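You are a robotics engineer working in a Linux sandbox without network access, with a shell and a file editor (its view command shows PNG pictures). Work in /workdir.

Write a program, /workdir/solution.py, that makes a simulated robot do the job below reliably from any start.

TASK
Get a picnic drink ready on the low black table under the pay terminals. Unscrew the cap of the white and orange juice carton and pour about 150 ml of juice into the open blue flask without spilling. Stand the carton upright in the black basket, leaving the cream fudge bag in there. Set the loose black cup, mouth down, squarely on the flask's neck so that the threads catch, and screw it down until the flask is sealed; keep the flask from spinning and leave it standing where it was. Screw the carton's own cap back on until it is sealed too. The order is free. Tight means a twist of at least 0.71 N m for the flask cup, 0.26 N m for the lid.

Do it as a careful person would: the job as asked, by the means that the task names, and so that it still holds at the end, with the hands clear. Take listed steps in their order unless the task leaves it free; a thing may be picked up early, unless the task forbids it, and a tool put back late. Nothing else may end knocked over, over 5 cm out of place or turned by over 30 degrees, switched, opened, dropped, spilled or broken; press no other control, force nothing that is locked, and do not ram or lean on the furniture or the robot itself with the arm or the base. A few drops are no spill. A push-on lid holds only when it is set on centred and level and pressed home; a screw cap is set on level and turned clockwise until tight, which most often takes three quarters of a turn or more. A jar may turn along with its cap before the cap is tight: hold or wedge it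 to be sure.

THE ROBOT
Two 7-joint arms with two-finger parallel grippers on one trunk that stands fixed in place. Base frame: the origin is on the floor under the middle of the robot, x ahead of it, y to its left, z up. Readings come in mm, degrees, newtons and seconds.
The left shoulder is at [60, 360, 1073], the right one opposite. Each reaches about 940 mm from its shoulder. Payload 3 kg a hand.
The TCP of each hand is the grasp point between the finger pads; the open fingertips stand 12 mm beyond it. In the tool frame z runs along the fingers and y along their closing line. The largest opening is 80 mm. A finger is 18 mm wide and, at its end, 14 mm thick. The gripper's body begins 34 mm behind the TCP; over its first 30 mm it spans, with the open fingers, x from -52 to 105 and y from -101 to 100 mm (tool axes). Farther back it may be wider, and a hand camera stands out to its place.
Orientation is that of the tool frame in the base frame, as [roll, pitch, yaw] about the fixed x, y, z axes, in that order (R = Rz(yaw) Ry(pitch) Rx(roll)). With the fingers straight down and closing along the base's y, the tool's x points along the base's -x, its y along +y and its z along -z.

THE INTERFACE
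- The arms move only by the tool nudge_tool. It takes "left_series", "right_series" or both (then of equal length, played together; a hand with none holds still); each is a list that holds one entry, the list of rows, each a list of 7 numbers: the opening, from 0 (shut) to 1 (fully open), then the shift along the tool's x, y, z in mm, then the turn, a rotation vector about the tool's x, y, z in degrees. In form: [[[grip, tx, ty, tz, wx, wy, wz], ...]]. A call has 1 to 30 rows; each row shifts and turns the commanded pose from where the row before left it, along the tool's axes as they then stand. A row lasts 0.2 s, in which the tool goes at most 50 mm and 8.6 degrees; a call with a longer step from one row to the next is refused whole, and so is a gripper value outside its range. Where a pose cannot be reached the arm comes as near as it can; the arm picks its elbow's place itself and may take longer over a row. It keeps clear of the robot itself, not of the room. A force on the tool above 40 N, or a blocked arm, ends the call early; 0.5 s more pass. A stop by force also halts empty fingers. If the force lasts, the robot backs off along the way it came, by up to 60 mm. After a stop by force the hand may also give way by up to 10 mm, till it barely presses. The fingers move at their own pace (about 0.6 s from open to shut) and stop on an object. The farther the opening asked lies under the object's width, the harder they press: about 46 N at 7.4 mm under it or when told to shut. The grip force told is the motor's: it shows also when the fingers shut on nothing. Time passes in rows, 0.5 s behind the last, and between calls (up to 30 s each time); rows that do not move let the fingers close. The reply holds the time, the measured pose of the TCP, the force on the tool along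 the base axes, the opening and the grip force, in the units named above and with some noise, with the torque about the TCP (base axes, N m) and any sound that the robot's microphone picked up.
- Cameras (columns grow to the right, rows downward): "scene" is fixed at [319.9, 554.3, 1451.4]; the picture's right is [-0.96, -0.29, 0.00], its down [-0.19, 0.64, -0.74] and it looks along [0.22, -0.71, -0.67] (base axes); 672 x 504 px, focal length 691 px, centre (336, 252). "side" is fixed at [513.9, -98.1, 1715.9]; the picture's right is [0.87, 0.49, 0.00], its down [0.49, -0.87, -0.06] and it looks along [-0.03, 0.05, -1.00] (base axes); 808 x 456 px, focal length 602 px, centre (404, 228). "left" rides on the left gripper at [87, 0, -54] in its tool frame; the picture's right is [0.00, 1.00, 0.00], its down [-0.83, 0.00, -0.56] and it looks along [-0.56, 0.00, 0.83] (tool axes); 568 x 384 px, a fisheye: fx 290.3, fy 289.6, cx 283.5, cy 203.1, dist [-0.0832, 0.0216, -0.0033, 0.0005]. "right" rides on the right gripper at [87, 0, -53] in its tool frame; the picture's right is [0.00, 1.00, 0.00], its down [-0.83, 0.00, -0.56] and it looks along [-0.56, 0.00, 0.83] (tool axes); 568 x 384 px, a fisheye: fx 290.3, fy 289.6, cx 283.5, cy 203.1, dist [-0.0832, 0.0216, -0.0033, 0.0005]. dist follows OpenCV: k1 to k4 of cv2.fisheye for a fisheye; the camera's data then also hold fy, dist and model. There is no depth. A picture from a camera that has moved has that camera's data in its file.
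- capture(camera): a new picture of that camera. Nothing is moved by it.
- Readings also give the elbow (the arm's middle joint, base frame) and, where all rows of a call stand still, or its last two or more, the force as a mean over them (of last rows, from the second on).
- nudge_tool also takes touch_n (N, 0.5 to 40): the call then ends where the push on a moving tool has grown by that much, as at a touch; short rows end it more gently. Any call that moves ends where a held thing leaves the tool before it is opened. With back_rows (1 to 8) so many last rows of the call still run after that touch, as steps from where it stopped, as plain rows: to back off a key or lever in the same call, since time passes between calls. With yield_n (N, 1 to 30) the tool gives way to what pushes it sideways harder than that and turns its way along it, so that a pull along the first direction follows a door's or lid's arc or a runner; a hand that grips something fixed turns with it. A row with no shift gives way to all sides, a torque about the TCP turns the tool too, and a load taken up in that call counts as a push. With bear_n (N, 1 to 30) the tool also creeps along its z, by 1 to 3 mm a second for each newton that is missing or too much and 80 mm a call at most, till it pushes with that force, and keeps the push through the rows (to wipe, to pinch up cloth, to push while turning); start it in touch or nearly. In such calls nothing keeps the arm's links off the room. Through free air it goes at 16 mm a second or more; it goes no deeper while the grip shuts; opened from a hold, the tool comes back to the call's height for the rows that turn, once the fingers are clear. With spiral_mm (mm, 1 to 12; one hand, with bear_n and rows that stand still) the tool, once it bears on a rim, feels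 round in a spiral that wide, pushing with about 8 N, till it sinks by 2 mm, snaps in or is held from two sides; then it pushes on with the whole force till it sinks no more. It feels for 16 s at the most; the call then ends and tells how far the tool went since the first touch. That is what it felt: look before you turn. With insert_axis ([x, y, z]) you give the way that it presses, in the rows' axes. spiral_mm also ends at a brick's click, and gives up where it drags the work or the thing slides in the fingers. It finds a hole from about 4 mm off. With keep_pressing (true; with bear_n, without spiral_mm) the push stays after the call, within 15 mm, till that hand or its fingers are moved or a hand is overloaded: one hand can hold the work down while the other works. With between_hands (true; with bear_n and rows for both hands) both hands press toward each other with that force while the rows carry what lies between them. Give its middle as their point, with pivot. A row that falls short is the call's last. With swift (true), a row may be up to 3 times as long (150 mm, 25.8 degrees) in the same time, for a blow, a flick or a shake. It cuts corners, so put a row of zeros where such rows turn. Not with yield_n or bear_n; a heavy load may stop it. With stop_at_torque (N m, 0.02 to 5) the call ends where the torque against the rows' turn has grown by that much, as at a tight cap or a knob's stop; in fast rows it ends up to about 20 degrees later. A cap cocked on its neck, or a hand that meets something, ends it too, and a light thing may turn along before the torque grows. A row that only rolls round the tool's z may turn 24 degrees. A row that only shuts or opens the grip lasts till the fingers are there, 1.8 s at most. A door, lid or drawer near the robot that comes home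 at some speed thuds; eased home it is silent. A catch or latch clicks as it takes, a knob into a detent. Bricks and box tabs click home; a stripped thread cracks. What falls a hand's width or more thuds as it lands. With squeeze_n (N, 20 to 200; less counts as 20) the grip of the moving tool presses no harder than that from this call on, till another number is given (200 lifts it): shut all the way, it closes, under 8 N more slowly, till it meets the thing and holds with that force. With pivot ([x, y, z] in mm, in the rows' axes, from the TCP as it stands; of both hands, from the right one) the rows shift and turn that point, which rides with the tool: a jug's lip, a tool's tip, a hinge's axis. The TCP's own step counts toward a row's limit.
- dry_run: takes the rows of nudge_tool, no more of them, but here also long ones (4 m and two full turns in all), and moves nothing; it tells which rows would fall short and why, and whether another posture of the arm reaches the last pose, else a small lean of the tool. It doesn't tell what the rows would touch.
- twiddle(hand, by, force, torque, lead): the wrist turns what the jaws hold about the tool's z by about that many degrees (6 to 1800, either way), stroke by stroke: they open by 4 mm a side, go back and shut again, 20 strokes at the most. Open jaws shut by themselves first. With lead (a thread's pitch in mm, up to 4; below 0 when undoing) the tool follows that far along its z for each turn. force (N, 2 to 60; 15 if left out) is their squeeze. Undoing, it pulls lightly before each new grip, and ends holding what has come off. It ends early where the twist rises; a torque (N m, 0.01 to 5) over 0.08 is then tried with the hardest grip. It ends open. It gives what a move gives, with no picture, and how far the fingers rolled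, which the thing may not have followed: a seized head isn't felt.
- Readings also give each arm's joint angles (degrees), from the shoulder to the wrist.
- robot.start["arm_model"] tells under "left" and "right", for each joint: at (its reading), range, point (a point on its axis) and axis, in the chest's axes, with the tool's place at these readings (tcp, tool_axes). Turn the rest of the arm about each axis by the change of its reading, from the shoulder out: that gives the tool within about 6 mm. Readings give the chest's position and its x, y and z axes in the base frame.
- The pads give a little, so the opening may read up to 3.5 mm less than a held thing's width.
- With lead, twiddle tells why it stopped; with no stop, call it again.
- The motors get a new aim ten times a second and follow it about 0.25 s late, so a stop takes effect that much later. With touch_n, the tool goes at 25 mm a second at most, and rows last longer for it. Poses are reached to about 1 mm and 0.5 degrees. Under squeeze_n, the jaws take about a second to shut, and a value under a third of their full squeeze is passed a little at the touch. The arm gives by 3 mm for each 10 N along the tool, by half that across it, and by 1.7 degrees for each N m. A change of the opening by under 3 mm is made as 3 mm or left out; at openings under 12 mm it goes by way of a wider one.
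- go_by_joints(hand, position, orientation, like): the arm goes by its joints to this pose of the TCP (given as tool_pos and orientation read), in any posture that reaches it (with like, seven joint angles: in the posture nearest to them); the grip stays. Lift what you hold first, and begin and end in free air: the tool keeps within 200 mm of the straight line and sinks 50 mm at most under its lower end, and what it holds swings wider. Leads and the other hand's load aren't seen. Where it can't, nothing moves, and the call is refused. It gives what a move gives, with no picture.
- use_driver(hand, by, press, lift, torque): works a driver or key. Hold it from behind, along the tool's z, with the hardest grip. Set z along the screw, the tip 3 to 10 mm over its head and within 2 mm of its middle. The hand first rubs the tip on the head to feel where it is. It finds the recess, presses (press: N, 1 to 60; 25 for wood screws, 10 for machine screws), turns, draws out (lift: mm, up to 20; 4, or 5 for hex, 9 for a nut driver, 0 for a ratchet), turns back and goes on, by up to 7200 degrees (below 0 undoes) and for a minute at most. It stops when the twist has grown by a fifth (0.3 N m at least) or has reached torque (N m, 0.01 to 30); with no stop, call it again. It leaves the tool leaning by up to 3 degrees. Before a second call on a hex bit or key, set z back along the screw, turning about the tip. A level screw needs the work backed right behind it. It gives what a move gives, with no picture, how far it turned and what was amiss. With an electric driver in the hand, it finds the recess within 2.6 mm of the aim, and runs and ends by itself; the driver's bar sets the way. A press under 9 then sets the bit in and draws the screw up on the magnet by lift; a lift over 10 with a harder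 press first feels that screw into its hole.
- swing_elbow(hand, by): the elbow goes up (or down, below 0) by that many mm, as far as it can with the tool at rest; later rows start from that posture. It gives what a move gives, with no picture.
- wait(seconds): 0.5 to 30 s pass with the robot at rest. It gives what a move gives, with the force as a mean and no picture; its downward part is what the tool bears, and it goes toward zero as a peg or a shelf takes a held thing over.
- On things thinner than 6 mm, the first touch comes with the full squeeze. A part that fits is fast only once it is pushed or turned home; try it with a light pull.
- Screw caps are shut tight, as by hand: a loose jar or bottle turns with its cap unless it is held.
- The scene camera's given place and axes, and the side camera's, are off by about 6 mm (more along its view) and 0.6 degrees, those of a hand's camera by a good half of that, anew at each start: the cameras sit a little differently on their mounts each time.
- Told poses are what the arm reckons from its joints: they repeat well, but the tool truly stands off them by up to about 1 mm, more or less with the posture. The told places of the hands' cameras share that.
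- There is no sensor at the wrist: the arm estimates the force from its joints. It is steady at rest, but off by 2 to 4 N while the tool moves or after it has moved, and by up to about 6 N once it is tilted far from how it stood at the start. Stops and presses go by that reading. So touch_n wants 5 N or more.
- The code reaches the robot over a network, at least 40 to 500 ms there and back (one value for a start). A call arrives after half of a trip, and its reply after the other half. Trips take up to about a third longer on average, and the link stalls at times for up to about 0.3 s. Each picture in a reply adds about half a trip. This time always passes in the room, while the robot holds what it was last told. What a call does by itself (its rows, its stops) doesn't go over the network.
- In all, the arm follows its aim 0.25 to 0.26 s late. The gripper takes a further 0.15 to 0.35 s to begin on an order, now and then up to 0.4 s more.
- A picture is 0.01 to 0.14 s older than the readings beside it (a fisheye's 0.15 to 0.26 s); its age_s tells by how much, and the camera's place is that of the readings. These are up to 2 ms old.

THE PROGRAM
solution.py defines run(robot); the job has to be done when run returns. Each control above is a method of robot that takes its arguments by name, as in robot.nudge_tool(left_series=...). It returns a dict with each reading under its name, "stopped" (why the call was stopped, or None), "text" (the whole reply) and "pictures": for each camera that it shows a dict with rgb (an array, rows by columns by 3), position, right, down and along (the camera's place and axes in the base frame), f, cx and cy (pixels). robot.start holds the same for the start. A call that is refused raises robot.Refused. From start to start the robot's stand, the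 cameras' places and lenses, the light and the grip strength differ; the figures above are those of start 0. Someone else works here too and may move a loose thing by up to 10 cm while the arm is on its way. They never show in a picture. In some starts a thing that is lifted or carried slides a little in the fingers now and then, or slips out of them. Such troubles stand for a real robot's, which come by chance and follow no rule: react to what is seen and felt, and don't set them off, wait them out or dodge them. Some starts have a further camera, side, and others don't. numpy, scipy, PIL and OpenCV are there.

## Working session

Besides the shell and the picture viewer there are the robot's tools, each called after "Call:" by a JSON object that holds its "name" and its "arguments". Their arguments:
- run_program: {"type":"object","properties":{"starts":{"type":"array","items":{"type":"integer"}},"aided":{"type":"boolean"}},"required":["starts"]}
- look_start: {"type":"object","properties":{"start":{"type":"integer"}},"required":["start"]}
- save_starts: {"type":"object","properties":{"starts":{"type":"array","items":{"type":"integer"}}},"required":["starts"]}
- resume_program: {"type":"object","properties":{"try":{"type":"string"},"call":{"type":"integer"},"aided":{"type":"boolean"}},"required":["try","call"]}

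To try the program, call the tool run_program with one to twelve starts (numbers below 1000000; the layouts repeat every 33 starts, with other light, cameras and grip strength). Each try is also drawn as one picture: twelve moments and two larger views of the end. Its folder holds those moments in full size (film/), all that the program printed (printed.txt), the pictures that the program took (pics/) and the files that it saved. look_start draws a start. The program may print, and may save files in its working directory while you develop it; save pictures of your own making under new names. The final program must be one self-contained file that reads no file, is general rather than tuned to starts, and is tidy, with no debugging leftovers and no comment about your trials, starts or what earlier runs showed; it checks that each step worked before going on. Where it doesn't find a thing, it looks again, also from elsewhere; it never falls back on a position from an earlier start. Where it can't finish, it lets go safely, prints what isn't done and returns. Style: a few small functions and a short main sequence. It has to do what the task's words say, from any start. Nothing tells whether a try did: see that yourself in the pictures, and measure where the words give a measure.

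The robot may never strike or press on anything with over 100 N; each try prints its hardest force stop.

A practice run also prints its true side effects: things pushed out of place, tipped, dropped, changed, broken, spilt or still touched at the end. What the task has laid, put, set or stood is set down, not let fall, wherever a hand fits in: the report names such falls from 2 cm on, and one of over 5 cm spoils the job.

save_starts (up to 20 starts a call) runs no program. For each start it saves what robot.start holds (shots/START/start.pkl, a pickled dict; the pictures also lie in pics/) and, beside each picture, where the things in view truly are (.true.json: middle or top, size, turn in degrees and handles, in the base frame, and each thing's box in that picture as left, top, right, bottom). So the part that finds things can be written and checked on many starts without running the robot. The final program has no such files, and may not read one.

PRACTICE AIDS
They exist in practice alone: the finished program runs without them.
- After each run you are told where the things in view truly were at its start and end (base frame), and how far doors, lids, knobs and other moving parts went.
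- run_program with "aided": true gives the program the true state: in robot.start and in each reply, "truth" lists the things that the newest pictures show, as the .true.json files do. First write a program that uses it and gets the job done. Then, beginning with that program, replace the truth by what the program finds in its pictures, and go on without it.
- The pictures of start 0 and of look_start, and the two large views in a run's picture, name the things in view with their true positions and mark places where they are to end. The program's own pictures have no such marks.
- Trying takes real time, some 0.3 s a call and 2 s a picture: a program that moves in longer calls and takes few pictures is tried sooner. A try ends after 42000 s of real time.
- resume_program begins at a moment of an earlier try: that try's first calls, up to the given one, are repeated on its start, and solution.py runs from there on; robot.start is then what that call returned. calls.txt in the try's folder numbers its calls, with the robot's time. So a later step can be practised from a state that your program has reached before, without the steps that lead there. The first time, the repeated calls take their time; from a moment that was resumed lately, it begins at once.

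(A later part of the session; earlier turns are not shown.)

```bash
cd /workdir/dev; cat build.sh; ./build.sh; wc -l ../solution.py; diff ../solution.py old/final_039.py && echo same; cat ../solution.py
```

```text
#!/bin/bash
cd /workdir/dev; python3 - "$@" <<'P'
import sys
v=open('f_vis.py').read(); mark='\n\n# ---------------------------------------------------------------- shapes'
a,b=v.split(mark); s=a+open('f_const.py').read()+mark+b+open('f_bot.py').read()+open('f_job.py').read()
open('final.py','w').write(s)
open('../solution.py','w').write(s+''.join('\n\n'+open(f).read() for f in sys.argv[1:]))
P
1021 ../solution.py
same
"""Pour juice from a carton into a flask, close both, and stand the carton in a basket.

Things are found by fitting their outlines to the pictures of the two hand cameras.
Lengths are in mm, angles in degrees, and a pose is a 4 x 4 matrix in the base frame.
A thing's own frame lies in the middle of its foot, with z up.
"""
import contextlib
import itertools

import cv2
import numpy as np
from numpy.linalg import inv, norm
from scipy.spatial.transform import Rotation

X, Y, Z = np.eye(3)

LID_SEAT = 225          # of the shut lid, over the carton's foot
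CUP_SEAT = 202          # of the loose cup on the neck, over the flask's foot
BORE, BOTTOM = 32, 12   # the flask's inner radius and the height of its inner bottom


# ---------------------------------------------------------------- poses

def frame(place=(0, 0, 0), turn=(0, 0, 0)):
    """A pose from a place and a rotation vector."""
    T = np.eye(4)
    T[:3, :3] = Rotation.from_rotvec(np.array(turn, float), degrees=True).as_matrix()
    T[:3, 3] = place
    return T


def unframe(T):
    return np.r_[T[:3, 3], Rotation.from_matrix(T[:3, :3]).as_rotvec(degrees=True)]


def carry(T, points):
    return points @ T[:3, :3].T + T[:3, 3]


def heading(direction):
    return np.degrees(np.arctan2(direction[1], direction[0]))


def grid(*axes):
    return np.array(list(itertools.product(*axes)), float)


def box(half, step):
    """A grid of shifts, so far to either side along each axis."""
    return grid(*(step * np.arange(-round(h / step), round(h / step) + 1) for h in half))


def around(T, half, step, turns=(0,)):
    return [frame(shift) @ T @ frame(turn=angle * Z) for shift in box(half, step) for angle in turns]


def aim(azimuth, dip, back=0, up=0, left=0, roll=0):
    """A tool pose that points this way with the camera on top, placed so far from the origin."""
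    level = frame(turn=180 * (X + Z) / np.sqrt(2))
    return frame(turn=azimuth * Z) @ frame((-back, left, up), dip * Y) @ level @ frame(turn=roll * Z)


# ---------------------------------------------------------------- settings

SERVING = 150           # ml
NEARLY, ROUGHLY = 8, 20     # ml off the serving that need no more pouring, and that still pass
JUICE_WEIGHT = 0.0102   # N per ml
FIRST_TILT, LAST_TILT = 55, 112
LID_PITCH = 3
LID_TWIST = 0.42        # N m, with a margin over what counts as tight
CUP_TWIST = 0.71        # N m, where the cup begins to be tight
GENTLE, FIRM = 22, 28   # N, the squeezes for the soft carton and for carrying the cup
GIVE = 0.35             # mm per N, of one hand against the other
BASKET_FLOOR = 3.5

SEEN, PLAIN = 0.45, 0.62    # the share of a thing's edges that must show, and that leaves no doubt
STANDING = (10, 10, 0.5, 0.3, 0.3, 10)      # how far a standing thing may lie off its guess
HELD = (2, 2, 5, 1, 1, 1)                   # a held one
JOLTED = (5, 5, 5, 3, 3, 3)                 # and one that has shifted in the fingers
TRIES, GRIPS = 3, 6     # attempts at a step, and at getting a firm hold
ASIDES = ((0, 0, 0), (0, 0, 0), (-20, 30, 20), (-20, -30, 20), (-40, 0, 50))    # other places to look from
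REST = np.zeros(6)

CARTON_GRIP = aim(0, 0, 8, 144)
CUP_GRIP = aim(-75, 20, 7, CUP_SEAT + 50)
PARKED = frame((-175, 280, 374), -25 * X) @ aim(180, 90)    # the left hand, looking at the basket

LEVEL_POSTURE = [72, 20, -19, 150, -124, 78, -6]
OVERHEAD_POSTURE = [25, 38, -2, 103, 2, 42, -33]
PARKED_POSTURE = [33, 15, -42, 126, 43, 56, -53]
SIDEWAYS_POSTURE = [0, 26, -5, 135, 85, 94, 18]


# ---------------------------------------------------------------- shapes
# A shape takes the eye's place in the thing's frame and lists the edges seen from there as
# (points, colour channel, sign, faintest step). Edges run clockwise round what they bound;
# the sign is 1 where the inside is higher in that channel, -1 where lower, 0 for either.

def edge(corners, count):
    """So many points along a polyline, each with a second one just ahead of it."""
    corners = np.asarray(corners, float)
    ends = np.r_[0, np.cumsum(norm(np.diff(corners, axis=0), axis=1))]
    at = (np.arange(count)[:, None] + [0.5, 0.6]) * ends[-1] / count
    return np.stack([np.interp(at, ends, c) for c in corners.T], axis=-1)


def arc(radius, z, start=0, end=-360):
    angle = np.radians(np.linspace(start, end, 49))
    return np.c_[radius * np.cos(angle), radius * np.sin(angle), np.full(49, z)]


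def outline(cloud, eye, count):
    """The outline of a convex body."""
    rays = cloud - eye
    axis = rays.mean(0) / norm(rays.mean(0))
    right = np.cross(axis, [0.3, 0.5, 0.8])
    flat = rays @ np.c_[right, np.cross(axis, right)] / np.maximum(rays @ axis, 1)[:, None]
    hull = cv2.convexHull(flat.astype(np.float32), returnPoints=False)[:, 0]
    return edge(cloud[np.r_[hull, hull[0]]], count)


def sleeve(radius, low, high, eye):
    """The borders of the near half of an upright tube: left, top, right and foot."""
    half = np.degrees(np.arccos(radius / max(norm(eye[:2]), radius + 1)))
    top = arc(radius, high, heading(eye) - half, heading(eye) + half)
    foot = top[::-1] + (low - high) * Z
    return [foot[-1], top[0]], top, [top[-1], foot[0]], foot


def placed(shape, T):
    return lambda eye: [(carry(T, points), *rest) for points, *rest in shape(carry(inv(T), eye))]


LID_BODY = np.r_[arc(13.3, 0), arc(13.3, 7.8), arc(11.9, 10.8)]
CUP_BODY = np.r_[arc(37.3, 0), arc(33.8, 60.4), arc(29.7, 65.3)]
CARTON_BODY = grid((-35, 35), np.linspace(-35, 35, 8), np.linspace(0, 222, 24))


def lid_shape(eye):
    return [(outline(LID_BODY, eye, 60), 'yellow', 1, 8)]


def cup_shape(eye):
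    return [(outline(CUP_BODY, eye, 120), 'light', 0, 3)]


def carton_shape(eye):
    """The orange top with the flap that faces the eye, and the white body's two sides."""
    top = np.r_[grid((-32.3, 32.3), (-32.4, 32.4), [221.2]), grid((-35.5, 35.5), (-29.7, 29.7), [220.1])]
    if abs(eye[0]) > 40:
        top = np.r_[top, [[35 * np.sign(eye[0]), 0, 188.8]]]
    posts = grid((-31.6, 31.6), (-33.3, 33.3), [0])
    leftward = np.cross(posts - eye, eye)[:, 2] / norm((posts - eye)[:, :2], axis=1)
    return [(outline(top, eye, 120), 'orange', 1, 9),
            (edge(posts[leftward.argmax()] + np.outer([150, 200], Z), 16), 'light', 1, 8),
            (edge(posts[leftward.argmin()] + np.outer([200, 150], Z), 16), 'light', 1, 8)]


def capped_shape(eye):
    return carton_shape(eye) + placed(lid_shape, frame(LID_SEAT * Z))(eye)


def spout_shape(eye):
    """The open carton from above."""
    facing = heading(eye)
    return carton_shape(eye) + [(edge(arc(15.9, 223, facing + 109, facing - 109), 40), 'orange', -1, 8),
                                (edge(arc(10.9, 233.3, facing + 237, facing + 123), 16), 'orange', -1, 8),
                                (edge(arc(9, 233.3), 36), 'light', -1, 4)]


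def body_shape(eye):
    """The flask below its neck."""
    left, _, right, foot = sleeve(37.7, 13, 182, eye)
    return [(edge(border, count), 'blue', 1, 5) for border, count in ((left, 36), (right, 36), (foot, 24))]


def flask_shape(eye):
    neck = sleeve(27.1, 205, 255.6, eye)[:3]
    return body_shape(eye) + [(edge(border, 24), 'blue', 1, 5) for border in neck]


def mouth_shape(eye):
    """The flask's mouth from close by: the far and the near lip, and the sides of the neck."""
    facing = heading(eye)
    left, _, right, _ = sleeve(27.9, 205, 250, eye)
    return [(edge(arc(22.4, 251.9, facing + 265, facing + 95), 40), 'light', -1, 8),
            (edge(arc(25.9, 253.5, facing + 250, facing + 110), 24), 'light', 1, 8),
            (edge(arc(24.2, 253.2, facing + 70, facing - 70), 30), 'light', -1, 5),
            (edge(left, 16), 'blue', 1, 5), (edge(right, 16), 'blue', 1, 5)]


def juice_shape(eye):
    """The juice's surface from above: a dark mirror inside the wetted wall."""
    return [(edge(arc(BORE, 0), 120), 'blue', 1, 5)]


def cupped_shape(eye):
    return body_shape(eye) + placed(cup_shape, frame(CUP_SEAT * Z))(eye)


def basket_shape(eye):
    """The outer and the inner edge of the rim."""
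    def rim(radius):
        corners = [arc(radius, 83, -90 * k, -90 * k - 90) + [98.6 * a, 36.1 * b, 0]
                   for k, (a, b) in enumerate(((1, -1), (-1, -1), (-1, 1), (1, 1)))]
        return edge(np.concatenate(corners + corners[:1])[:-48], 120)
    return [(rim(32.2), 'light', 0, 2), (rim(22.6), 'light', -1, 2)]


def finger_shape(opening):
    """The edges of a hand's own fingers, in the tool's frame."""
    lines = (([(8.3, 9.2, 9), (8.3, 9.2, -5)], -1, 14), ([(8.3, 14.8, 9), (8.3, 14.8, -5)], 1, 14),
             ([(8.3, 9.5, 10.3), (8.3, 13.5, 10.3)], 1, 4), ([(8.3, 1, 10.3), (8.3, 8, 10.3)], 0, 7),
             ([(8.3, 16.7, -6.3), (8.3, 26.6, -21)], 1, 16), ([(7.3, 8.6, -5), (-8.7, 8.4, -5)], -1, 14))
    edges = [(edge(((np.array(ends) + opening / 2 * Y) * [1, side, 1])[::side], count), 'light', sign, 4)
             for side in (1, -1) for ends, sign, count in lines]
    return lambda eye: edges


# ---------------------------------------------------------------- pictures

class View:
    """A hand camera's picture, with the camera's pose and a few colour channels."""

    def __init__(self, picture, mend=np.eye(4)):
        told = np.eye(4)
        told[:3] = np.c_[picture['right'], picture['down'], picture['along'], picture['position']]
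        self.pose = told @ mend
        self.dist = picture['dist']
        self.focal = np.array([picture['f'], picture['fy']])
        self.centre = np.array([picture['cx'], picture['cy']])
        r, g, b = cv2.split(cv2.GaussianBlur(picture['rgb'].astype(np.float32), (0, 0), 0.7))
        rows, cols = np.indices(r.shape)
        clear = np.hypot(cols - self.centre[0], rows - self.centre[1]) < r.shape[1] / 2 - 6
        self.channel = dict(light=60 * np.log(r + g + b + 30), blue=b - (r + g) / 2, orange=r - g, yellow=g - b,
                            clear=np.pad(clear[4:-4, 4:-4], 4).astype(np.float32))

    def project(self, points):
        p, k = carry(inv(self.pose), points), self.dist
        off = np.hypot(p[..., 0], p[..., 1]) + 1e-9
        angle = np.arctan2(off, p[..., 2])
        a = np.minimum(angle, 1.4) ** 2
        scale = angle * (1 + a * (k[0] + a * (k[1] + a * (k[2] + a * k[3])))) / off
        return p[..., :2] * scale[..., None] * self.focal + self.centre

    def trace(self, edges):
        """Where edge points fall in the picture, and their outward normals there."""
        px = self.project(edges)
        way = px[..., 1, :] - px[..., 0, :]
        return px[..., 0, :], way[..., ::-1] * [1, -1] / (norm(way, axis=-1, keepdims=True) + 1e-12)

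    def sample(self, channel, px, blur=0):
        image = cv2.GaussianBlur(self.channel[channel], (0, 0), blur) if blur else self.channel[channel]
        flat = px.reshape(len(px), -1, 2).astype(np.float32)
        return cv2.remap(image, flat, None, cv2.INTER_LINEAR, borderMode=cv2.BORDER_REPLICATE).reshape(px.shape[:-1])

    def hide(self, cloud):
        """Leave out the part of the picture that a convex body covers."""
        cv2.fillConvexPoly(self.channel['clear'], cv2.convexHull(self.project(cloud).astype(np.int32)), 0)

    def edges(self, shape, T):
        return placed(shape, T)(self.pose[:3, 3])


def search(views, shape, T, shifts, blur):
    """The best of these shifts of a shape's pose: its score and the pose."""
    shifts = shifts @ T[:3, :3].T
    total, count, whole = 0, 0, 0
    for view in views:
        for points, channel, sign, faint in view.edges(shape, T):
            px, normal = view.trace(points[::3] + shifts[:, None, None])
            along = normal[..., ::-1] * [1, -1]
            around = px[:, :, None] + blur * np.stack([-normal, normal, -along, along], axis=2)
            inner, outer, behind, ahead = view.sample(channel, around, blur / 2).transpose(2, 0, 1)
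            step = (sign * (inner - outer) if sign else abs(inner - outer)) - abs(ahead - behind)
            clear = view.sample('clear', px)
            total += (np.tanh(step / (3 * faint)) * clear).sum(1)
            count += clear.sum(1)
            whole += px.shape[1]
    score = total / (count + 0.2 * whole)
    return score.max(), frame(shifts[score.argmax()]) @ T


def match(view, points, channel, sign, faint, reach):
    """The picture's edge next to each point: where it is, its normal and how distinct it is."""
    px, normal = view.trace(points)
    out = np.arange(-reach - 1, reach + 1.1, 0.5)
    values = view.sample(channel, px[:, None] + normal[:, None] * out[:, None])
    steps = values[:, :-2] - values[:, 2:]
    steps = np.maximum(sign * steps, 0) if sign else abs(steps)
    before, here, after = steps[:, :-2], steps[:, 1:-1], steps[:, 2:]
    merit = (here >= before) * (here >= after) * np.sqrt(here) / (1 + (out[2:-2] / reach) ** 2)
    best = np.arange(len(px)), merit.argmax(1)
    a, b, c = before[best], here[best], after[best]
    offset = out[2:-2][best[1]] + 0.25 * np.clip((a - c) / np.minimum(a - 2 * b + c, -1e-6), -1, 1)
    clear = view.sample('clear', px) > 0.5
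    return px + normal * offset[:, None], normal, clear * (merit[best] > 0) * b ** 2 / (b ** 2 + faint ** 2), clear


def fit(views, shape, guess, spread):
    """Fit a pose that lies about spread (shift, turn) from the guess: its support and the pose.

    The support is the share of the edges in sight that the pictures bear out."""
    def pose(x):
        return guess @ frame(*np.split(x * spread, 2))

    x = np.zeros(6)
    for reach in (6, 4, 3, 2, 2):
        pieces = [(view, piece) for view in views for piece in view.edges(shape, pose(x))]
        target, normal, weight, clear = map(np.concatenate, zip(*(match(v, *piece, reach) for v, piece in pieces)))

        def misses(dx):
            change = pose(x + dx) @ inv(pose(x))
            px = np.concatenate([view.project(carry(change, piece[0][:, 0])) for view, piece in pieces])
            return ((px - target) * normal).sum(1)

        dx = np.zeros(6)
        miss = misses(dx)
        slope = np.stack([(misses(1e-3 * d) - miss) / 1e-3 for d in np.eye(6)], axis=1)
        for width in np.geomspace(reach, reach / 3, 6):
            w = weight / (1 + ((miss + slope @ dx) / width) ** 2) ** 2 / 3
            dx = -np.linalg.solve(slope.T * w @ slope + np.eye(6), slope.T * w @ miss + x)
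        x = x + dx
    found = (weight > 0.4) & (abs(miss + slope @ dx) < 1.2)
    return found.sum() / max(clear.sum(), 0.25 * len(clear) / len(views)), pose(x)


def locate(views, shape, guesses, extent, step, spread):
    """Search so far around each guess, from coarse to fine: the best support and its pose."""
< truncated lines 341-671 >
...sses, extent, step in (
                (job.carton, around(table, (160, 320, 0), 160, range(0, 180, 30)), (80, 80, 0), 13),
                (job.cup, around(table, (200, 400, 0), 100), (50, 50, 0), 5),
                (job.basket, around(table, (0, 0, 0), 1, range(0, 180, 9)), (250, 350, 0), 11)):
            found[thing] = locate(views, thing.shape, guesses, extent, step, STANDING)
        missing = [thing.name for thing, (support, _) in found.items() if support < SEEN]
        if not missing:
            for thing, (_, T) in found.items():
                thing.stand(T)
            return job.right.jump(frame((470, -80, 900)) @ aim(0, 2), LEVEL_POSTURE)
    raise Trouble('not to be seen: ' + ', '.join(missing))


def grasp_carton(job):
    """The right hand holds the carton from the side, coming down steeply to keep its arm free."""
    right, carton = job.right, job.carton
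    home_in(right, carton, carton_shape, aim(0, 0, 85, 292), aim(0, 0, 58, 207))
    right.reach(carton.station(aim(0, 0, 30, 175)), carton.station(CARTON_GRIP))
    right.hold(carton, GENTLE)
    right.look()
    carton.stand(right.pose @ right.grasp)
    for thing in (job.flask, job.cup, job.basket):
        thing.pose[2, 3] = carton.pose[2, 3]


def sight_top(job, shape):
    """Bring the left hand over the top of the held carton."""
    far, near = aim(120, 90, up=322), aim(120, 90, up=280)
    job.left.jump(job.carton.station(far), OVERHEAD_POSTURE)
    home_in(job.left, job.carton, shape, far, near)


def unscrew_lid(job):
    left, lid = job.left, job.lid
    left.grip(38)
    sight_top(job, capped_shape)
    lid.pose = job.carton.station(frame(LID_SEAT * Z))
    left.reach(lid.station(aim(120, 90, up=12)))
    left.hold(lid)
    for _ in range(TRIES):
        if 'come off' in left.call('twiddle', hand='left', by=-450, force=30, lead=-LID_PITCH):
            return left.lift(100)
    raise Trouble('the lid does not come off')


def open_carton(job):
    persist(job, job.right, grasp_carton)
    persist(job, job.left, unscrew_lid)
    job.left.jump(job.basket.station(PARKED), PARKED_POSTURE)


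def lift_carton(job):
    if not job.right.load:
        grasp_carton(job)
    job.right.lift(155)
    job.right.back_off(60)


def tilted(job, tilt, short=9, back=0):
    """The tool pose that has the spout just over the flask's mouth, so far short of its middle."""
    over = np.interp(tilt, (0, 30, 50, 55, 65, 90, 120), (135, 105, 62, 56, 54, 40.5, 30))
    aside = short + np.interp(tilt, (0, 65, 88, 102), (136, 0, 0, -3))
    return job.right.bring(job.flask.station(aim(-10, 0, back, job.flask.height + over, aside, tilt)))


def aim_spout(job, waiting):
    """The left hand finds the flask, which the carton hides from the right; tipped, it lets the mouth be seen."""
    left, right, flask = job.left, job.right, job.flask
    right.move(waiting)
    for aside in ASIDES[1:]:
        left.move(job.basket.station(frame(aside + 90 * X) @ PARKED))
        if flask.spot(right.mask(left.look()), flask_shape) == np.inf:
            continue
        way = [tilted(job, tilt, 24, 70) for tilt in range(0, FIRST_TILT, 10)]
        right.move(*way)
        if flask.spot(right.mask(right.look()), mouth_shape, limit=20) < np.inf:
            return right.reach(tilted(job, FIRST_TILT))
        right.move(*way[::-1], waiting)
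    raise Trouble("the flask's mouth is not to be seen")


def meter_out(job, gauge, goal):
    """Tip the carton in steps, weighing between them, and tip it back as the gauge reaches the goal."""
    right, lag = job.right, 0
    while gauge.poured(right.time + 3.5 * lag + 1.5) < goal and len(gauge.weights) < 20:
        before, steeper = right.time, gauge.safe_tilt(right.time, goal)
        slack = len(gauge.weights) > 4 and steeper > gauge.tilt + 0.5
        if slack or not gauge.weights and right.slide() > 3:
            tilt = steeper if slack else gauge.tilt
            right.move(*(tilted(job, t) for t in [*np.arange(gauge.tilt + 3, tilt - 1, 3), tilt]))
            gauge.tip(right.time - 0.55, right.tilt)
        else:
            right.call('wait', seconds=0.5)
            lag = (right.time - before - 1) / (1 if gauge.weights else 2.5)     # of one trip over the network
            gauge.weigh(right.time - 0.25, right['mean force'][2])
    ends = right.time + lag + 0.35 + 0.2 * np.arange(20)
    rests = np.argmin([abs(gauge.poured(end) - goal) for end in ends])
    right.move(*[right.pose] * rests, *(tilted(job, t, 6) for t in np.linspace(gauge.tilt, 0, 25)[1:]))
    gauge.tip(ends[rests], FIRST_TILT)


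def peering(job, back, up):
    """The pose that has the left hand's camera over the flask's mouth and its fingers beside the neck."""
    return job.flask.station(aim(-90, 68, back, job.flask.height + up)) @ frame(-job.left.eye)


def read_level(job):
    """Look down into the flask, and then again from closer by: the millilitres in it, if they show."""
    left, flask = job.left, job.flask
    for up in (110, 55):
        left.move(peering(job, 0, up))
        support, surface = locate([left.picture()], juice_shape, around(flask.station(frame(55 * Z)), 32 * Z, 8),
                                  (9, 9, 4), 3, (5, 5, 20, 0.1, 0.1, 0.1))
        if support < PLAIN:
            return None
        flask.pose[:2, 3] = surface[:2, 3]
    return np.pi * BORE ** 2 * (surface[2, 3] - flask.pose[2, 3] - BOTTOM) / 1000


def check_level(job):
    """Hold the carton aside and let the left hand look how many millilitres are in the flask."""
    left, right = job.left, job.right
    clear = tilted(job, 0, 14, 125)
    right.move(clear, tilted(job, 0, -230, 125))
    left.jump(peering(job, 110, 130), SIDEWAYS_POSTURE)
    for aside in ASIDES[1:]:
        left.move(frame(aside) @ peering(job, 110, 130))
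        job.flask.spot(left.mask(left.picture()), flask_shape)
        level = read_level(job)
        left.move(peering(job, 110, 130))
        if level is not None:
            break
    left.jump(job.basket.station(PARKED), PARKED_POSTURE)
    right.move(clear, tilted(job, 0, 14, 60))
    right.look()
    if level is None:
        raise Trouble('no juice shows in the flask')
    return level


def pour(job):
    """Pour a little too little, look, and top up."""
    right = job.right
    persist(job, right, lift_carton)
    waiting, gauge = right.pose, Gauge(right.time)
    for goal in (SERVING - ROUGHLY, SERVING, SERVING):
        aim_spout(job, waiting)
        meter_out(job, gauge, goal)
        gauge.see(check_level(job))
        poured = gauge.poured(right.time)
        if poured > SERVING - NEARLY:
            break
    if abs(poured - SERVING) > ROUGHLY:
        raise Trouble(f'{poured:.0f} ml are in the flask')
    print(f'Poured about {poured:.0f} ml.')


def free_place(basket, view):
    """A pose in the basket that is clear of the fudge bag, the one bright thing in there."""
    points = grid(np.arange(-100, 101, 4), np.arange(-32, 33, 4), np.arange(40, 81, 5))
    px = view.project(carry(basket.pose, points))
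    light = view.sample('light', px)
    bright = (light > np.percentile(light, 25) + 85) & (view.sample('clear', px) > 0.5)
    if bright.sum() > 100:
        bag = np.median(points[bright, 0])
        place = carry(basket.pose, np.clip(bag - np.copysign(90, bag), -55, 55) * X)
        return frame(place - basket.pose[:3, 3]) @ basket.station(np.eye(4))


def stand_carton(job):
    left, right, carton = job.left, job.right, job.carton
    for aside in ASIDES[1:]:
        view = home_in(left, job.basket, basket_shape, PARKED, frame(aside) @ frame((40, -60, -50)) @ PARKED)
        place = free_place(job.basket, right.mask(view))
        left.move(job.basket.station(PARKED))
        if place is None:
            continue
        waiting, standing = right.pose, place @ aim(4, 0, up=carton.height + BASKET_FLOOR)
        right.reach(right.bring(frame(140 * Z) @ standing), pace=30)
        right.look()
        if right.lower(right.bring(standing)) < 6:
            return right.release()
        right.move(right.bring(frame(140 * Z) @ standing), waiting)
    raise Trouble('there is no free place in the basket')


def press_lid(job, back, aside):
    """Press the lid lightly on the spout, so far off its middle: the height at which the hand rests."""
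    left, carton = job.left, job.carton
    for gap in (9, 4):
        left.move(left.bring(carton.station(aim(120, 90, back, carton.height + job.lid.height + gap, aside))))
        left.look()
    left.play([REST] * 8, bear_n=6)
    return left.pose[2, 3]


def seat_lid(job):
    """Feel how high the spout's rim is, work the lid down over it and ease off any sideways push."""
    left = job.left
    sight_top(job, spout_shape)
    idle = left['contact_force']
    sunk = press_lid(job, 4, 0) - 2.5
    for offset in ((-1, 0), (-3, 0), (1, 0), (-1, -2), (-1, 2), (-4, 0)):
        if press_lid(job, *offset) > sunk:
            left.play([REST] * 5, bear_n=8, spiral_mm=3)
        if left.pose[2, 3] < sunk:
            eased = frame(GIVE * (left['contact_force'] - idle) * (X + Y)) @ left.pose
            return left.play(left.rows([eased], pace=1) + [REST] * 3, bear_n=6)
    raise Trouble('the lid does not go over the spout')


def lid_rise(view, carton):
    """How much higher the lid sits on the standing carton than a shut one."""
    shut = locate([view], carton_shape, [carton.pose], (6, 6, 0), 3, carton.spread)[1] @ frame(LID_SEAT * Z)
    support, T = locate([view], lid_shape, [shut], (0, 0, 6), 1.5, (0.1, 1, 3, 0.3, 0.3, 1))
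    return T[2, 3] - shut[2, 3] if support > SEEN else np.inf


def close_carton(job):
    left, right, carton = job.left, job.right, job.carton
    for _ in range(TRIES):
        right.reach(carton.station(CARTON_GRIP))
        right.hold(carton, GENTLE)
        if not left.load:
            persist(job, left, unscrew_lid)
        seat_lid(job)
        left.load = None
        tight = 'torque' in left.call('twiddle', hand='left', by=540, force=20, torque=LID_TWIST, lead=LID_PITCH)
        left.grip(42)
        left.back_off(90)
        left.jump(job.basket.station(PARKED), PARKED_POSTURE)
        right.release()
        right.move(carton.station(aim(0, 0, 64, 207)), pace=20)
        if tight and lid_rise(right.look(), carton) < 1.2:
            return
    raise Trouble('the lid does not go tight')


# ---------------------------------------------------------------- the flask

def grasp_cup(job):
    right, cup = job.right, job.cup
    home_in(right, cup, cup_shape, aim(-30, 22, 83, 178), aim(-30, 22, 56, 77))
    right.reach(cup.station(aim(-30, 22, 7, 47)))
    right.hold(cup, FIRM)
    right.lift(190)


def sink_cup(job):
    """Sink the cup over the neck; where it meets the rim, try again a little to each side."""
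    right, flask = job.right, job.flask

    def over_seat(up, back=0, left=0):
        return right.bring(flask.station(aim(-30, 22, back, CUP_SEAT + job.cup.height + up, left)))

    grasp_cup(job)
    for _ in range(TRIES):
        home_in(right, flask, flask_shape, aim(-30, 22, 145, 250), aim(-30, 22, 120, 234))
        for up, back in ((70, 95), (63, 0)):
            right.move(over_seat(up, back), pace=25)
            right.look()
        for offset in ((0, 0), (-2.5, 0), (-5, 0), (2.5, 0), (0, -2.5), (0, 2.5), (5, 0)):
            right.reach(over_seat(60, *offset))
            rest = right.lower(over_seat(0, *offset))
            if rest < 15:
                right.release()
                return right.back_off(70)
            right.move(over_seat(60, *offset), pace=10)
            right.look()
            if rest < 45:       # it was wedged on the neck, and may have drawn the flask along
                break
        right.move(over_seat(70, 110), pace=20)
    raise Trouble('the cup does not go over the neck')


def set_cup(job):
    persist(job, job.right, sink_cup)


def screw_row(angle, sink):
    """The row that turns the left hand clockwise about the cup's axis and lets it sink."""
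    return unframe(inv(CUP_GRIP) @ frame(-sink * Z, -angle * Z) @ CUP_GRIP)


def turn_cup(job):
    """Screw the cup down stroke by stroke, creeping once it resists, until it is home: the angle turned."""
    left, right = job.left, job.right
    idle, turned, resisted = [], 0, 0

    def twist():
        return (left['moment'][2] - right['moment'][2]) / 2

    def swept():
        return heading(start[:3, 2]) - heading(left.pose[:3, 2])

    while turned < 720:
        start = job.flask.station(frame(-min(turned / 90, 4) * Z) @ CUP_GRIP)
        left.reach(start)
        left.hold(job.cup)
        idle.append(twist())
        if not resisted:
            left.play([screw_row(3.6, 0.4)] * 3 + [screw_row(3.6, 0.04)] * 9, stop_at_torque=0.55)
        for _ in range(int((43 - swept()) / 2)):
            left.play([screw_row(2, 0.02)])
            resisted += 2 * (twist() - np.mean(idle) > CUP_TWIST)
            if resisted > 32 or twist() - np.mean(idle) > 2 * CUP_TWIST:
                return turned + swept()
        turned += swept()
        left.release()
    raise Trouble('the threads do not catch')


def seal_flask(job):
    left, right, flask = job.left, job.right, job.flask
    home_in(right, flask, cupped_shape, aim(-5, 0, 100, 184), aim(-5, 0, 75, 99))
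    right.reach(flask.station(aim(-5, 0, 7, 99)), pace=10)
    right.hold(flask)
    far = aim(-90, 20, 170, 334)
    left.grip(80)
    left.jump(flask.station(far), SIDEWAYS_POSTURE)
    home_in(left, flask, cupped_shape, far, CUP_GRIP @ frame(-60 * Z))
    job.cup.pose = flask.station(frame(CUP_SEAT * Z))
    if turn_cup(job) < 200:
        raise Trouble('the cup jams on its thread')
    left.release()
    left.back_off(90)
    right.release()
    right.move(right.pose @ frame(-75 * Z), right.pose @ frame((100, 0, -105)), pace=20)


# ---------------------------------------------------------------- the job

STEPS = ((survey, 'find the things'),
         (open_carton, "unscrew the carton's lid"),
         (pour, 'pour the juice'),
         (stand_carton, 'stand the carton in the basket'),
         (close_carton, 'screw the lid back on'),
         (set_cup, 'set the cup on the flask'),
         (seal_flask, 'screw the cup down'))


def let_go(job, robot):
    for arm in (job.right, job.left):
        try:
            if arm.load is job.lid:
                seat_lid(job)
                arm.release()
            put_back(arm)
        except (Trouble, robot.Refused) as why:
            print(f'The {arm.side} hand is not clear: {why}')


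def run(robot):
    job = Job(robot)
    for done, (step, _) in enumerate(STEPS):
        try:
            step(job)
        except (Trouble, robot.Refused) as why:
            let_go(job, robot)
            print(f'Stopped: {why}. Not done:', '; '.join(name for _, name in STEPS[done:]))
            return
    print('Done: the juice is in the flask, the carton is in the basket, and both are sealed.')
```

```bash
cd /workdir; sed -n 338,675p solution.py
```

```text
            T, step = scan(T, np.minimum(extent, step), step / 3)[1], step / 3
        return fit(views, shape, T, spread)

    ranked = sorted((scan(T, extent, step) for T in guesses), key=lambda found: -found[0])
    return max((refine(T, step) for _, T in ranked[:4]), key=lambda found: found[0])


def likelier(near, wide):
    """The fit where a thing was, unless a wider search has found a clearly better one."""
    return near if near[0] > wide[0] - 0.12 else wide


def calibrate(picture, tool, opening):
    """How a hand's camera sits off its told pose, from where it sees its own fingers."""
    view = View(picture)
    fingers = placed(finger_shape(opening), inv(view.pose) @ tool)
    support, pose = locate([view], fingers, [view.pose], (10, 10, 10), 2, (4, 4, 4, 0.35, 0.35, 0.35))
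    return support, inv(pose) @ view.pose


# ---------------------------------------------------------------- things

class Thing:
    """Something upright: how it looks, how big it is and where it last stood."""

    def __init__(self, name, shape, height, width=None, body=None, turns=(), spread=STANDING):
        self.name, self.shape, self.height, self.width = name, shape, height, width
        self.body, self.turns, self.spread, self.pose = body, turns, spread, None

    def stand(self, T):
        """Take on a pose, set upright under the top. A round thing has no turn."""
        turn = heading(T[:3, 0]) if self.turns else 0
        self.pose = frame(carry(T, self.height * Z) - self.height * Z, turn * Z)

    def station(self, T):
        """A pose given from the thing's foot, square with the side that faces the robot."""
        return frame(self.pose[:3, 3], ((heading(self.pose[:3, 0]) + 45) % 90 - 45) * Z) @ T

    def spot(self, view, shape, limit=200):
        """Find the thing where it was, or where someone has moved it: how far it is off, if within the limit."""
        near = locate([view], shape, [self.pose], (12, 12, 0), 3, self.spread)
        wide = locate([view], shape, around(self.pose, (80, 80, 0), 80, (0, *self.turns)), (40, 40, 0), 4, self.spread)
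        support, T = likelier(near, wide)
        off = norm(carry(T, self.height * Z) - carry(self.pose, self.height * Z))
        if support < SEEN or off > limit:
            return np.inf
        self.stand(T)
        return off


class Gauge:
    """How much juice has run out, judged from the weight that the hand loses and the level in the flask.

    Weights compare only while the arm rests, so a model fills the gaps: the juice runs over the
    lip as over a weir. Many fillings of the carton are followed side by side."""

    def __init__(self, time):
        self.filling = self.left = np.arange(100.0, 900)
        self.misfit = np.zeros_like(self.filling)
        self.time, self.tilt, self.weights = time, FIRST_TILT, []

    @staticmethod
    def flow(juice, tilt):
        """The millilitres a second that leave a carton with so much juice in it."""
        heads, angle = np.arange(40), np.radians(tilt)
        depths = 26 + (heads[:, None] + np.linspace(16, 227, 50) * np.cos(angle)) / np.sin(angle)
        return 0.9 * np.interp(juice, 14.2 * depths.clip(0, 66).mean(1), heads) ** 1.5

    def left_at(self, time):
        left = self.left
        for _ in range(12):
            left = left - self.flow(left, self.tilt) * (time - self.time) / 12
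        return left

    def tip(self, time, tilt):
        self.left, self.time, self.tilt, self.weights = self.left_at(time), time, tilt, []

    def weigh(self, time, force):
        left = self.left_at(time)
        if self.weights:
            miss = (force - self.weights[-1]) / JUICE_WEIGHT - (self.left - left)
            self.misfit += 5 * np.log1p(miss ** 2 / (25 * (time - self.time)))
        self.left, self.time, self.weights = left, time, [*self.weights, force]

    def see(self, poured):
        self.misfit += (self.filling - self.left - poured) ** 2 / 4

    def poured(self, time):
        return np.average(self.filling - self.left_at(time), weights=np.exp(self.misfit.min() - self.misfit))

    def safe_tilt(self, time, goal):
        """The steepest tilt at which the fullest likely carton pours gently, and more so near the goal."""
        fullest = self.left_at(time)[self.misfit < self.misfit.min() + 2].max()
        gentle = np.clip((goal - self.poured(time)) / 3, 4, 16)
        return next((t for t in np.arange(self.tilt, LAST_TILT, 0.2) if self.flow(fullest, t) > gentle), LAST_TILT)


# ---------------------------------------------------------------- arms

class Trouble(Exception):
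    """A step cannot be finished."""


class Slipped(Trouble):
    """A thing is not between the fingers where it should be."""


class Arm:
    """An arm with its camera and what it holds. Both arms share the newest readings."""

    def __init__(self, robot, side, readings):
        self.robot, self.side, self.readings = robot, side, readings
        self.opening, self.load, self.grasp = 80, None, None
        support, mend = calibrate(readings['pictures'][side], self.pose, self['grip_width'])
        self.mend = mend if support > SEEN else np.eye(4)
        self.eye = (inv(self.pose) @ View(readings['pictures'][side], self.mend).pose)[:3, 3]

    def __getitem__(self, name):
        return np.array(self.readings[f'{self.side}_{name}'])

    @property
    def pose(self):
        return frame(self['tool_pos'], Rotation.from_euler('xyz', self['orientation'], degrees=True).as_rotvec(True))

    @property
    def time(self):
        return self.readings['time_s']

    @property
    def tilt(self):
        """How far the hand leans from having its camera on top."""
        return np.degrees(np.arccos(np.clip(self.pose[2, 0], -1, 1)))

    @property
    def top(self):
        """The top of the held thing, in the tool's frame."""
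        return carry(self.grasp, self.load.height * Z)

    def call(self, control, **arguments):
        """Work a control and keep its readings: why it was stopped, if it was."""
        reply = getattr(self.robot, control)(**arguments)
        self.readings.update(reply)
        stop = reply.get('stopped') or ''
        if self.load and ('left the tool' in stop or self['grip_width'] < self.load.width - 8):
            name, self.load = self.load.name, None
            raise Slipped(f'the {name} slipped out of the fingers')
        return stop

    def play(self, rows, **options):
        """Play rows of shifts and turns. Only the options may end them early."""
        rows = [[float(value) for value in (self.opening / 80, *row)] for row in rows]
        for first in range(0, len(rows), 30):
            stop = self.call('nudge_tool', **{f'{self.side}_series': [rows[first:first + 30]]}, **options)
            if stop and not options:
                raise Trouble(f'the {self.side} hand was {stop}')
            if stop:
                return

    def rows(self, poses, pace=35):
        """Rows that lead through these poses in straight lines."""
        way = [self.pose]
        for goal in poses:
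            start, step = way[-1], unframe(inv(way[-1]) @ goal)
            count = int(max(norm(step[:3]) / pace, norm(step[3:]) / 7)) + 1
            way += [start @ frame(*np.split(step * k / count, 2)) for k in range(1, count + 1)]
        return [unframe(inv(a) @ b) for a, b in zip(way, way[1:])]

    def move(self, *poses, pace=35):
        self.play(self.rows(poses, pace) + [REST])

    def reach(self, *poses, pace=15):
        """Move, and make sure that the last pose is reached."""
        for way in (poses, poses[-1:]):
            self.move(*way, pace=pace)
            miss = unframe(inv(self.pose) @ poses[-1])
            if norm(miss[:3]) < 2.5 and norm(miss[3:]) < 2.5:
                return
        raise Trouble(f'the {self.side} hand cannot reach its place')

    def jump(self, T, posture):
        angles = Rotation.from_matrix(T[:3, :3]).as_euler('xyz', degrees=True)
        stop = self.call('go_by_joints', hand=self.side, position=T[:3, 3].tolist(), orientation=angles.tolist(),
                         like=posture)
        if stop:
            raise Trouble(f'the {self.side} arm was {stop}')

    def back_off(self, length):
        self.move(self.pose @ frame(-length * Z), pace=20)

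    def grip(self, opening, **options):
        self.opening = opening
        self.play([REST], **options)

    def hold(self, thing, squeeze=200):
        self.grip(0, squeeze_n=squeeze)
        if abs(self['grip_width'] - thing.width) > 5:
            raise Slipped(f'the fingers did not close on the {thing.name}')
        self.load, self.grasp = thing, inv(self.pose) @ thing.pose
        self.grasp[1, 3] -= self.top[1]

    def release(self):
        if self.load:
            self.load.stand(self.pose @ self.grasp)
        self.load = None
        self.grip(80)

    def lift(self, height):
        self.move(frame(height * Z) @ self.pose, pace=20)
        if self.slide() > 12:
            raise Slipped(f'the {self.load.name} slid in the fingers')

    def bring(self, T):
        """The tool pose, turned like T, that has the held thing's top at T."""
        return T @ frame(-self.top)

    def lower(self, T):
        """Sink to this pose and a little further, until a touch: how high over it the hand rests."""
        self.play(self.rows([frame(-7 * Z) @ T], pace=1.8), touch_n=6)
        return self.pose[2, 3] - T[2, 3]

    def picture(self):
        self.call('capture', camera=self.side)
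        return View(self.readings['pictures'][self.side], self.mend)

    def follow(self, view):
        """Find the held thing again, searching further round the less it shows where it was."""
        held, shape = self.pose @ self.grasp, self.load.shape
        slides = [held @ frame(up * Z) for up in range(-90, 21, 10)]
        support, T = near = fit([view], shape, held, HELD)
        for enough, extent, spread in ((PLAIN, (2, 2, 4), HELD), (SEEN, (6, 6, 4), JOLTED)):
            if support < enough:
                support, T = likelier(near, locate([view], shape, slides, extent, 2, spread))
        if support >= SEEN:
            self.grasp = frame(carry(inv(self.pose) @ T, self.load.height * Z) - self.top) @ self.grasp
        elif near[0] < SEEN / 2:
            raise Slipped(f'the {self.load.name} does not show between the fingers')

    def look(self):
        """A new picture, which also tells whether the held thing has slid."""
        view = self.picture()
        if self.load:
            self.follow(view)
        return view

    def slide(self):
        """Look how far the held thing has slid since the last picture."""
        before = self.top
        self.look()
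        return norm(self.top - before)

    def mask(self, view):
        """Leave the held thing out of a picture."""
        if self.load:
            view.hide(carry(self.pose @ self.grasp, self.load.body))
        return view


# ---------------------------------------------------------------- shared moves

class Job:
    """The two arms and the things on the table."""

    def __init__(self, robot):
        readings = dict(robot.start)
        self.left, self.right = Arm(robot, 'left', readings), Arm(robot, 'right', readings)
        self.carton = Thing('carton', carton_shape, 233, 66, CARTON_BODY, (-30, 30), (10, 10, 3, 0.4, 0.4, 10))
        self.lid = Thing('lid', lid_shape, 11, 26, LID_BODY)
        self.flask = Thing('flask', flask_shape, 253, 73)
        self.cup = Thing('cup', cup_shape, 66, 72, CUP_BODY)
        self.basket = Thing('basket', basket_shape, 83, turns=(-18, -9, 9, 18))


def home_in(arm, thing, shape, far, near):
    """Look at a thing from afar and from near by until both looks agree: the last view."""
    for aside in ASIDES:
        outlook = thing.station(frame(aside) @ far)
        arm.move(outlook)
        if thing.spot(arm.mask(arm.look()), shape) > 15:
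            continue
        arm.move(thing.station(near))
        view = arm.mask(arm.look())
        if thing.spot(view, shape, limit=15) < 6:
            return view
        arm.move(outlook)
    raise Trouble(f'the {thing.name} is not to be seen')


def put_back(arm):
    """Set down what a hand still holds where it belongs, let go and draw back."""
    if arm.load:
        home = arm.load.pose @ inv(arm.grasp)
        shift = (arm.pose - home)[:3, 3]
        with contextlib.suppress(Slipped):
            if norm(shift) > 10:
                arm.move(frame(shift) @ home, frame(max(shift[2], 20) * Z) @ home)
            any(arm.lower(home) < 6 for _ in range(TRIES))
    arm.release()
    arm.back_off(60)


def persist(job, arm, action):
    """Carry out an action, and again if the thing that it takes is missed, slides far or slips out."""
    for _ in range(GRIPS):
        try:
            return action(job)
        except Slipped as slip:
            print(f'Once more: {slip}.')
            put_back(arm)
    raise Trouble('it keeps slipping in the fingers')


# ---------------------------------------------------------------- the carton

def survey(job):
    """Find the things from above. The flask's foot tells the table's height."""
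    for aside in ASIDES[1:]:
        job.left.move(frame(aside) @ frame((420, 280, 1000)) @ aim(180, 90))
        job.right.move(frame(aside) @ frame((400, -220, 1000)) @ aim(180, 90))
        views = [job.left.look(), job.right.look()]
        found = {job.flask: locate(views, flask_shape, around(frame((600, 0, 600)), (150, 300, 150), 150),
                                   (75, 75, 75), 37, (10, 10, 10, 0.3, 0.3, 1))}
        table = frame((600, 0, found[job.flask][1][2, 3]))
        for thing, guesses, extent, step in (
                (job.carton, around(table, (160, 320, 0), 160, range(0, 180, 30)), (80, 80, 0), 13),
                (job.cup, around(table, (200, 400, 0), 100), (50, 50, 0), 5),
                (job.basket, around(table, (0, 0, 0), 1, range(0, 180, 9)), (250, 350, 0), 11)):
            found[thing] = locate(views, thing.shape, guesses, extent, step, STANDING)
        missing = [thing.name for thing, (support, _) in found.items() if support < SEEN]
        if not missing:
            for thing, (_, T) in found.items():
                thing.stand(T)
            return job.right.jump(frame((470, -80, 900)) @ aim(0, 2), LEVEL_POSTURE)
    raise Trouble('not to be seen: ' + ', '.join(missing))


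def grasp_carton(job):
    """The right hand holds the carton from the side, coming down steeply to keep its arm free."""
    right, carton = job.right, job.carton
```

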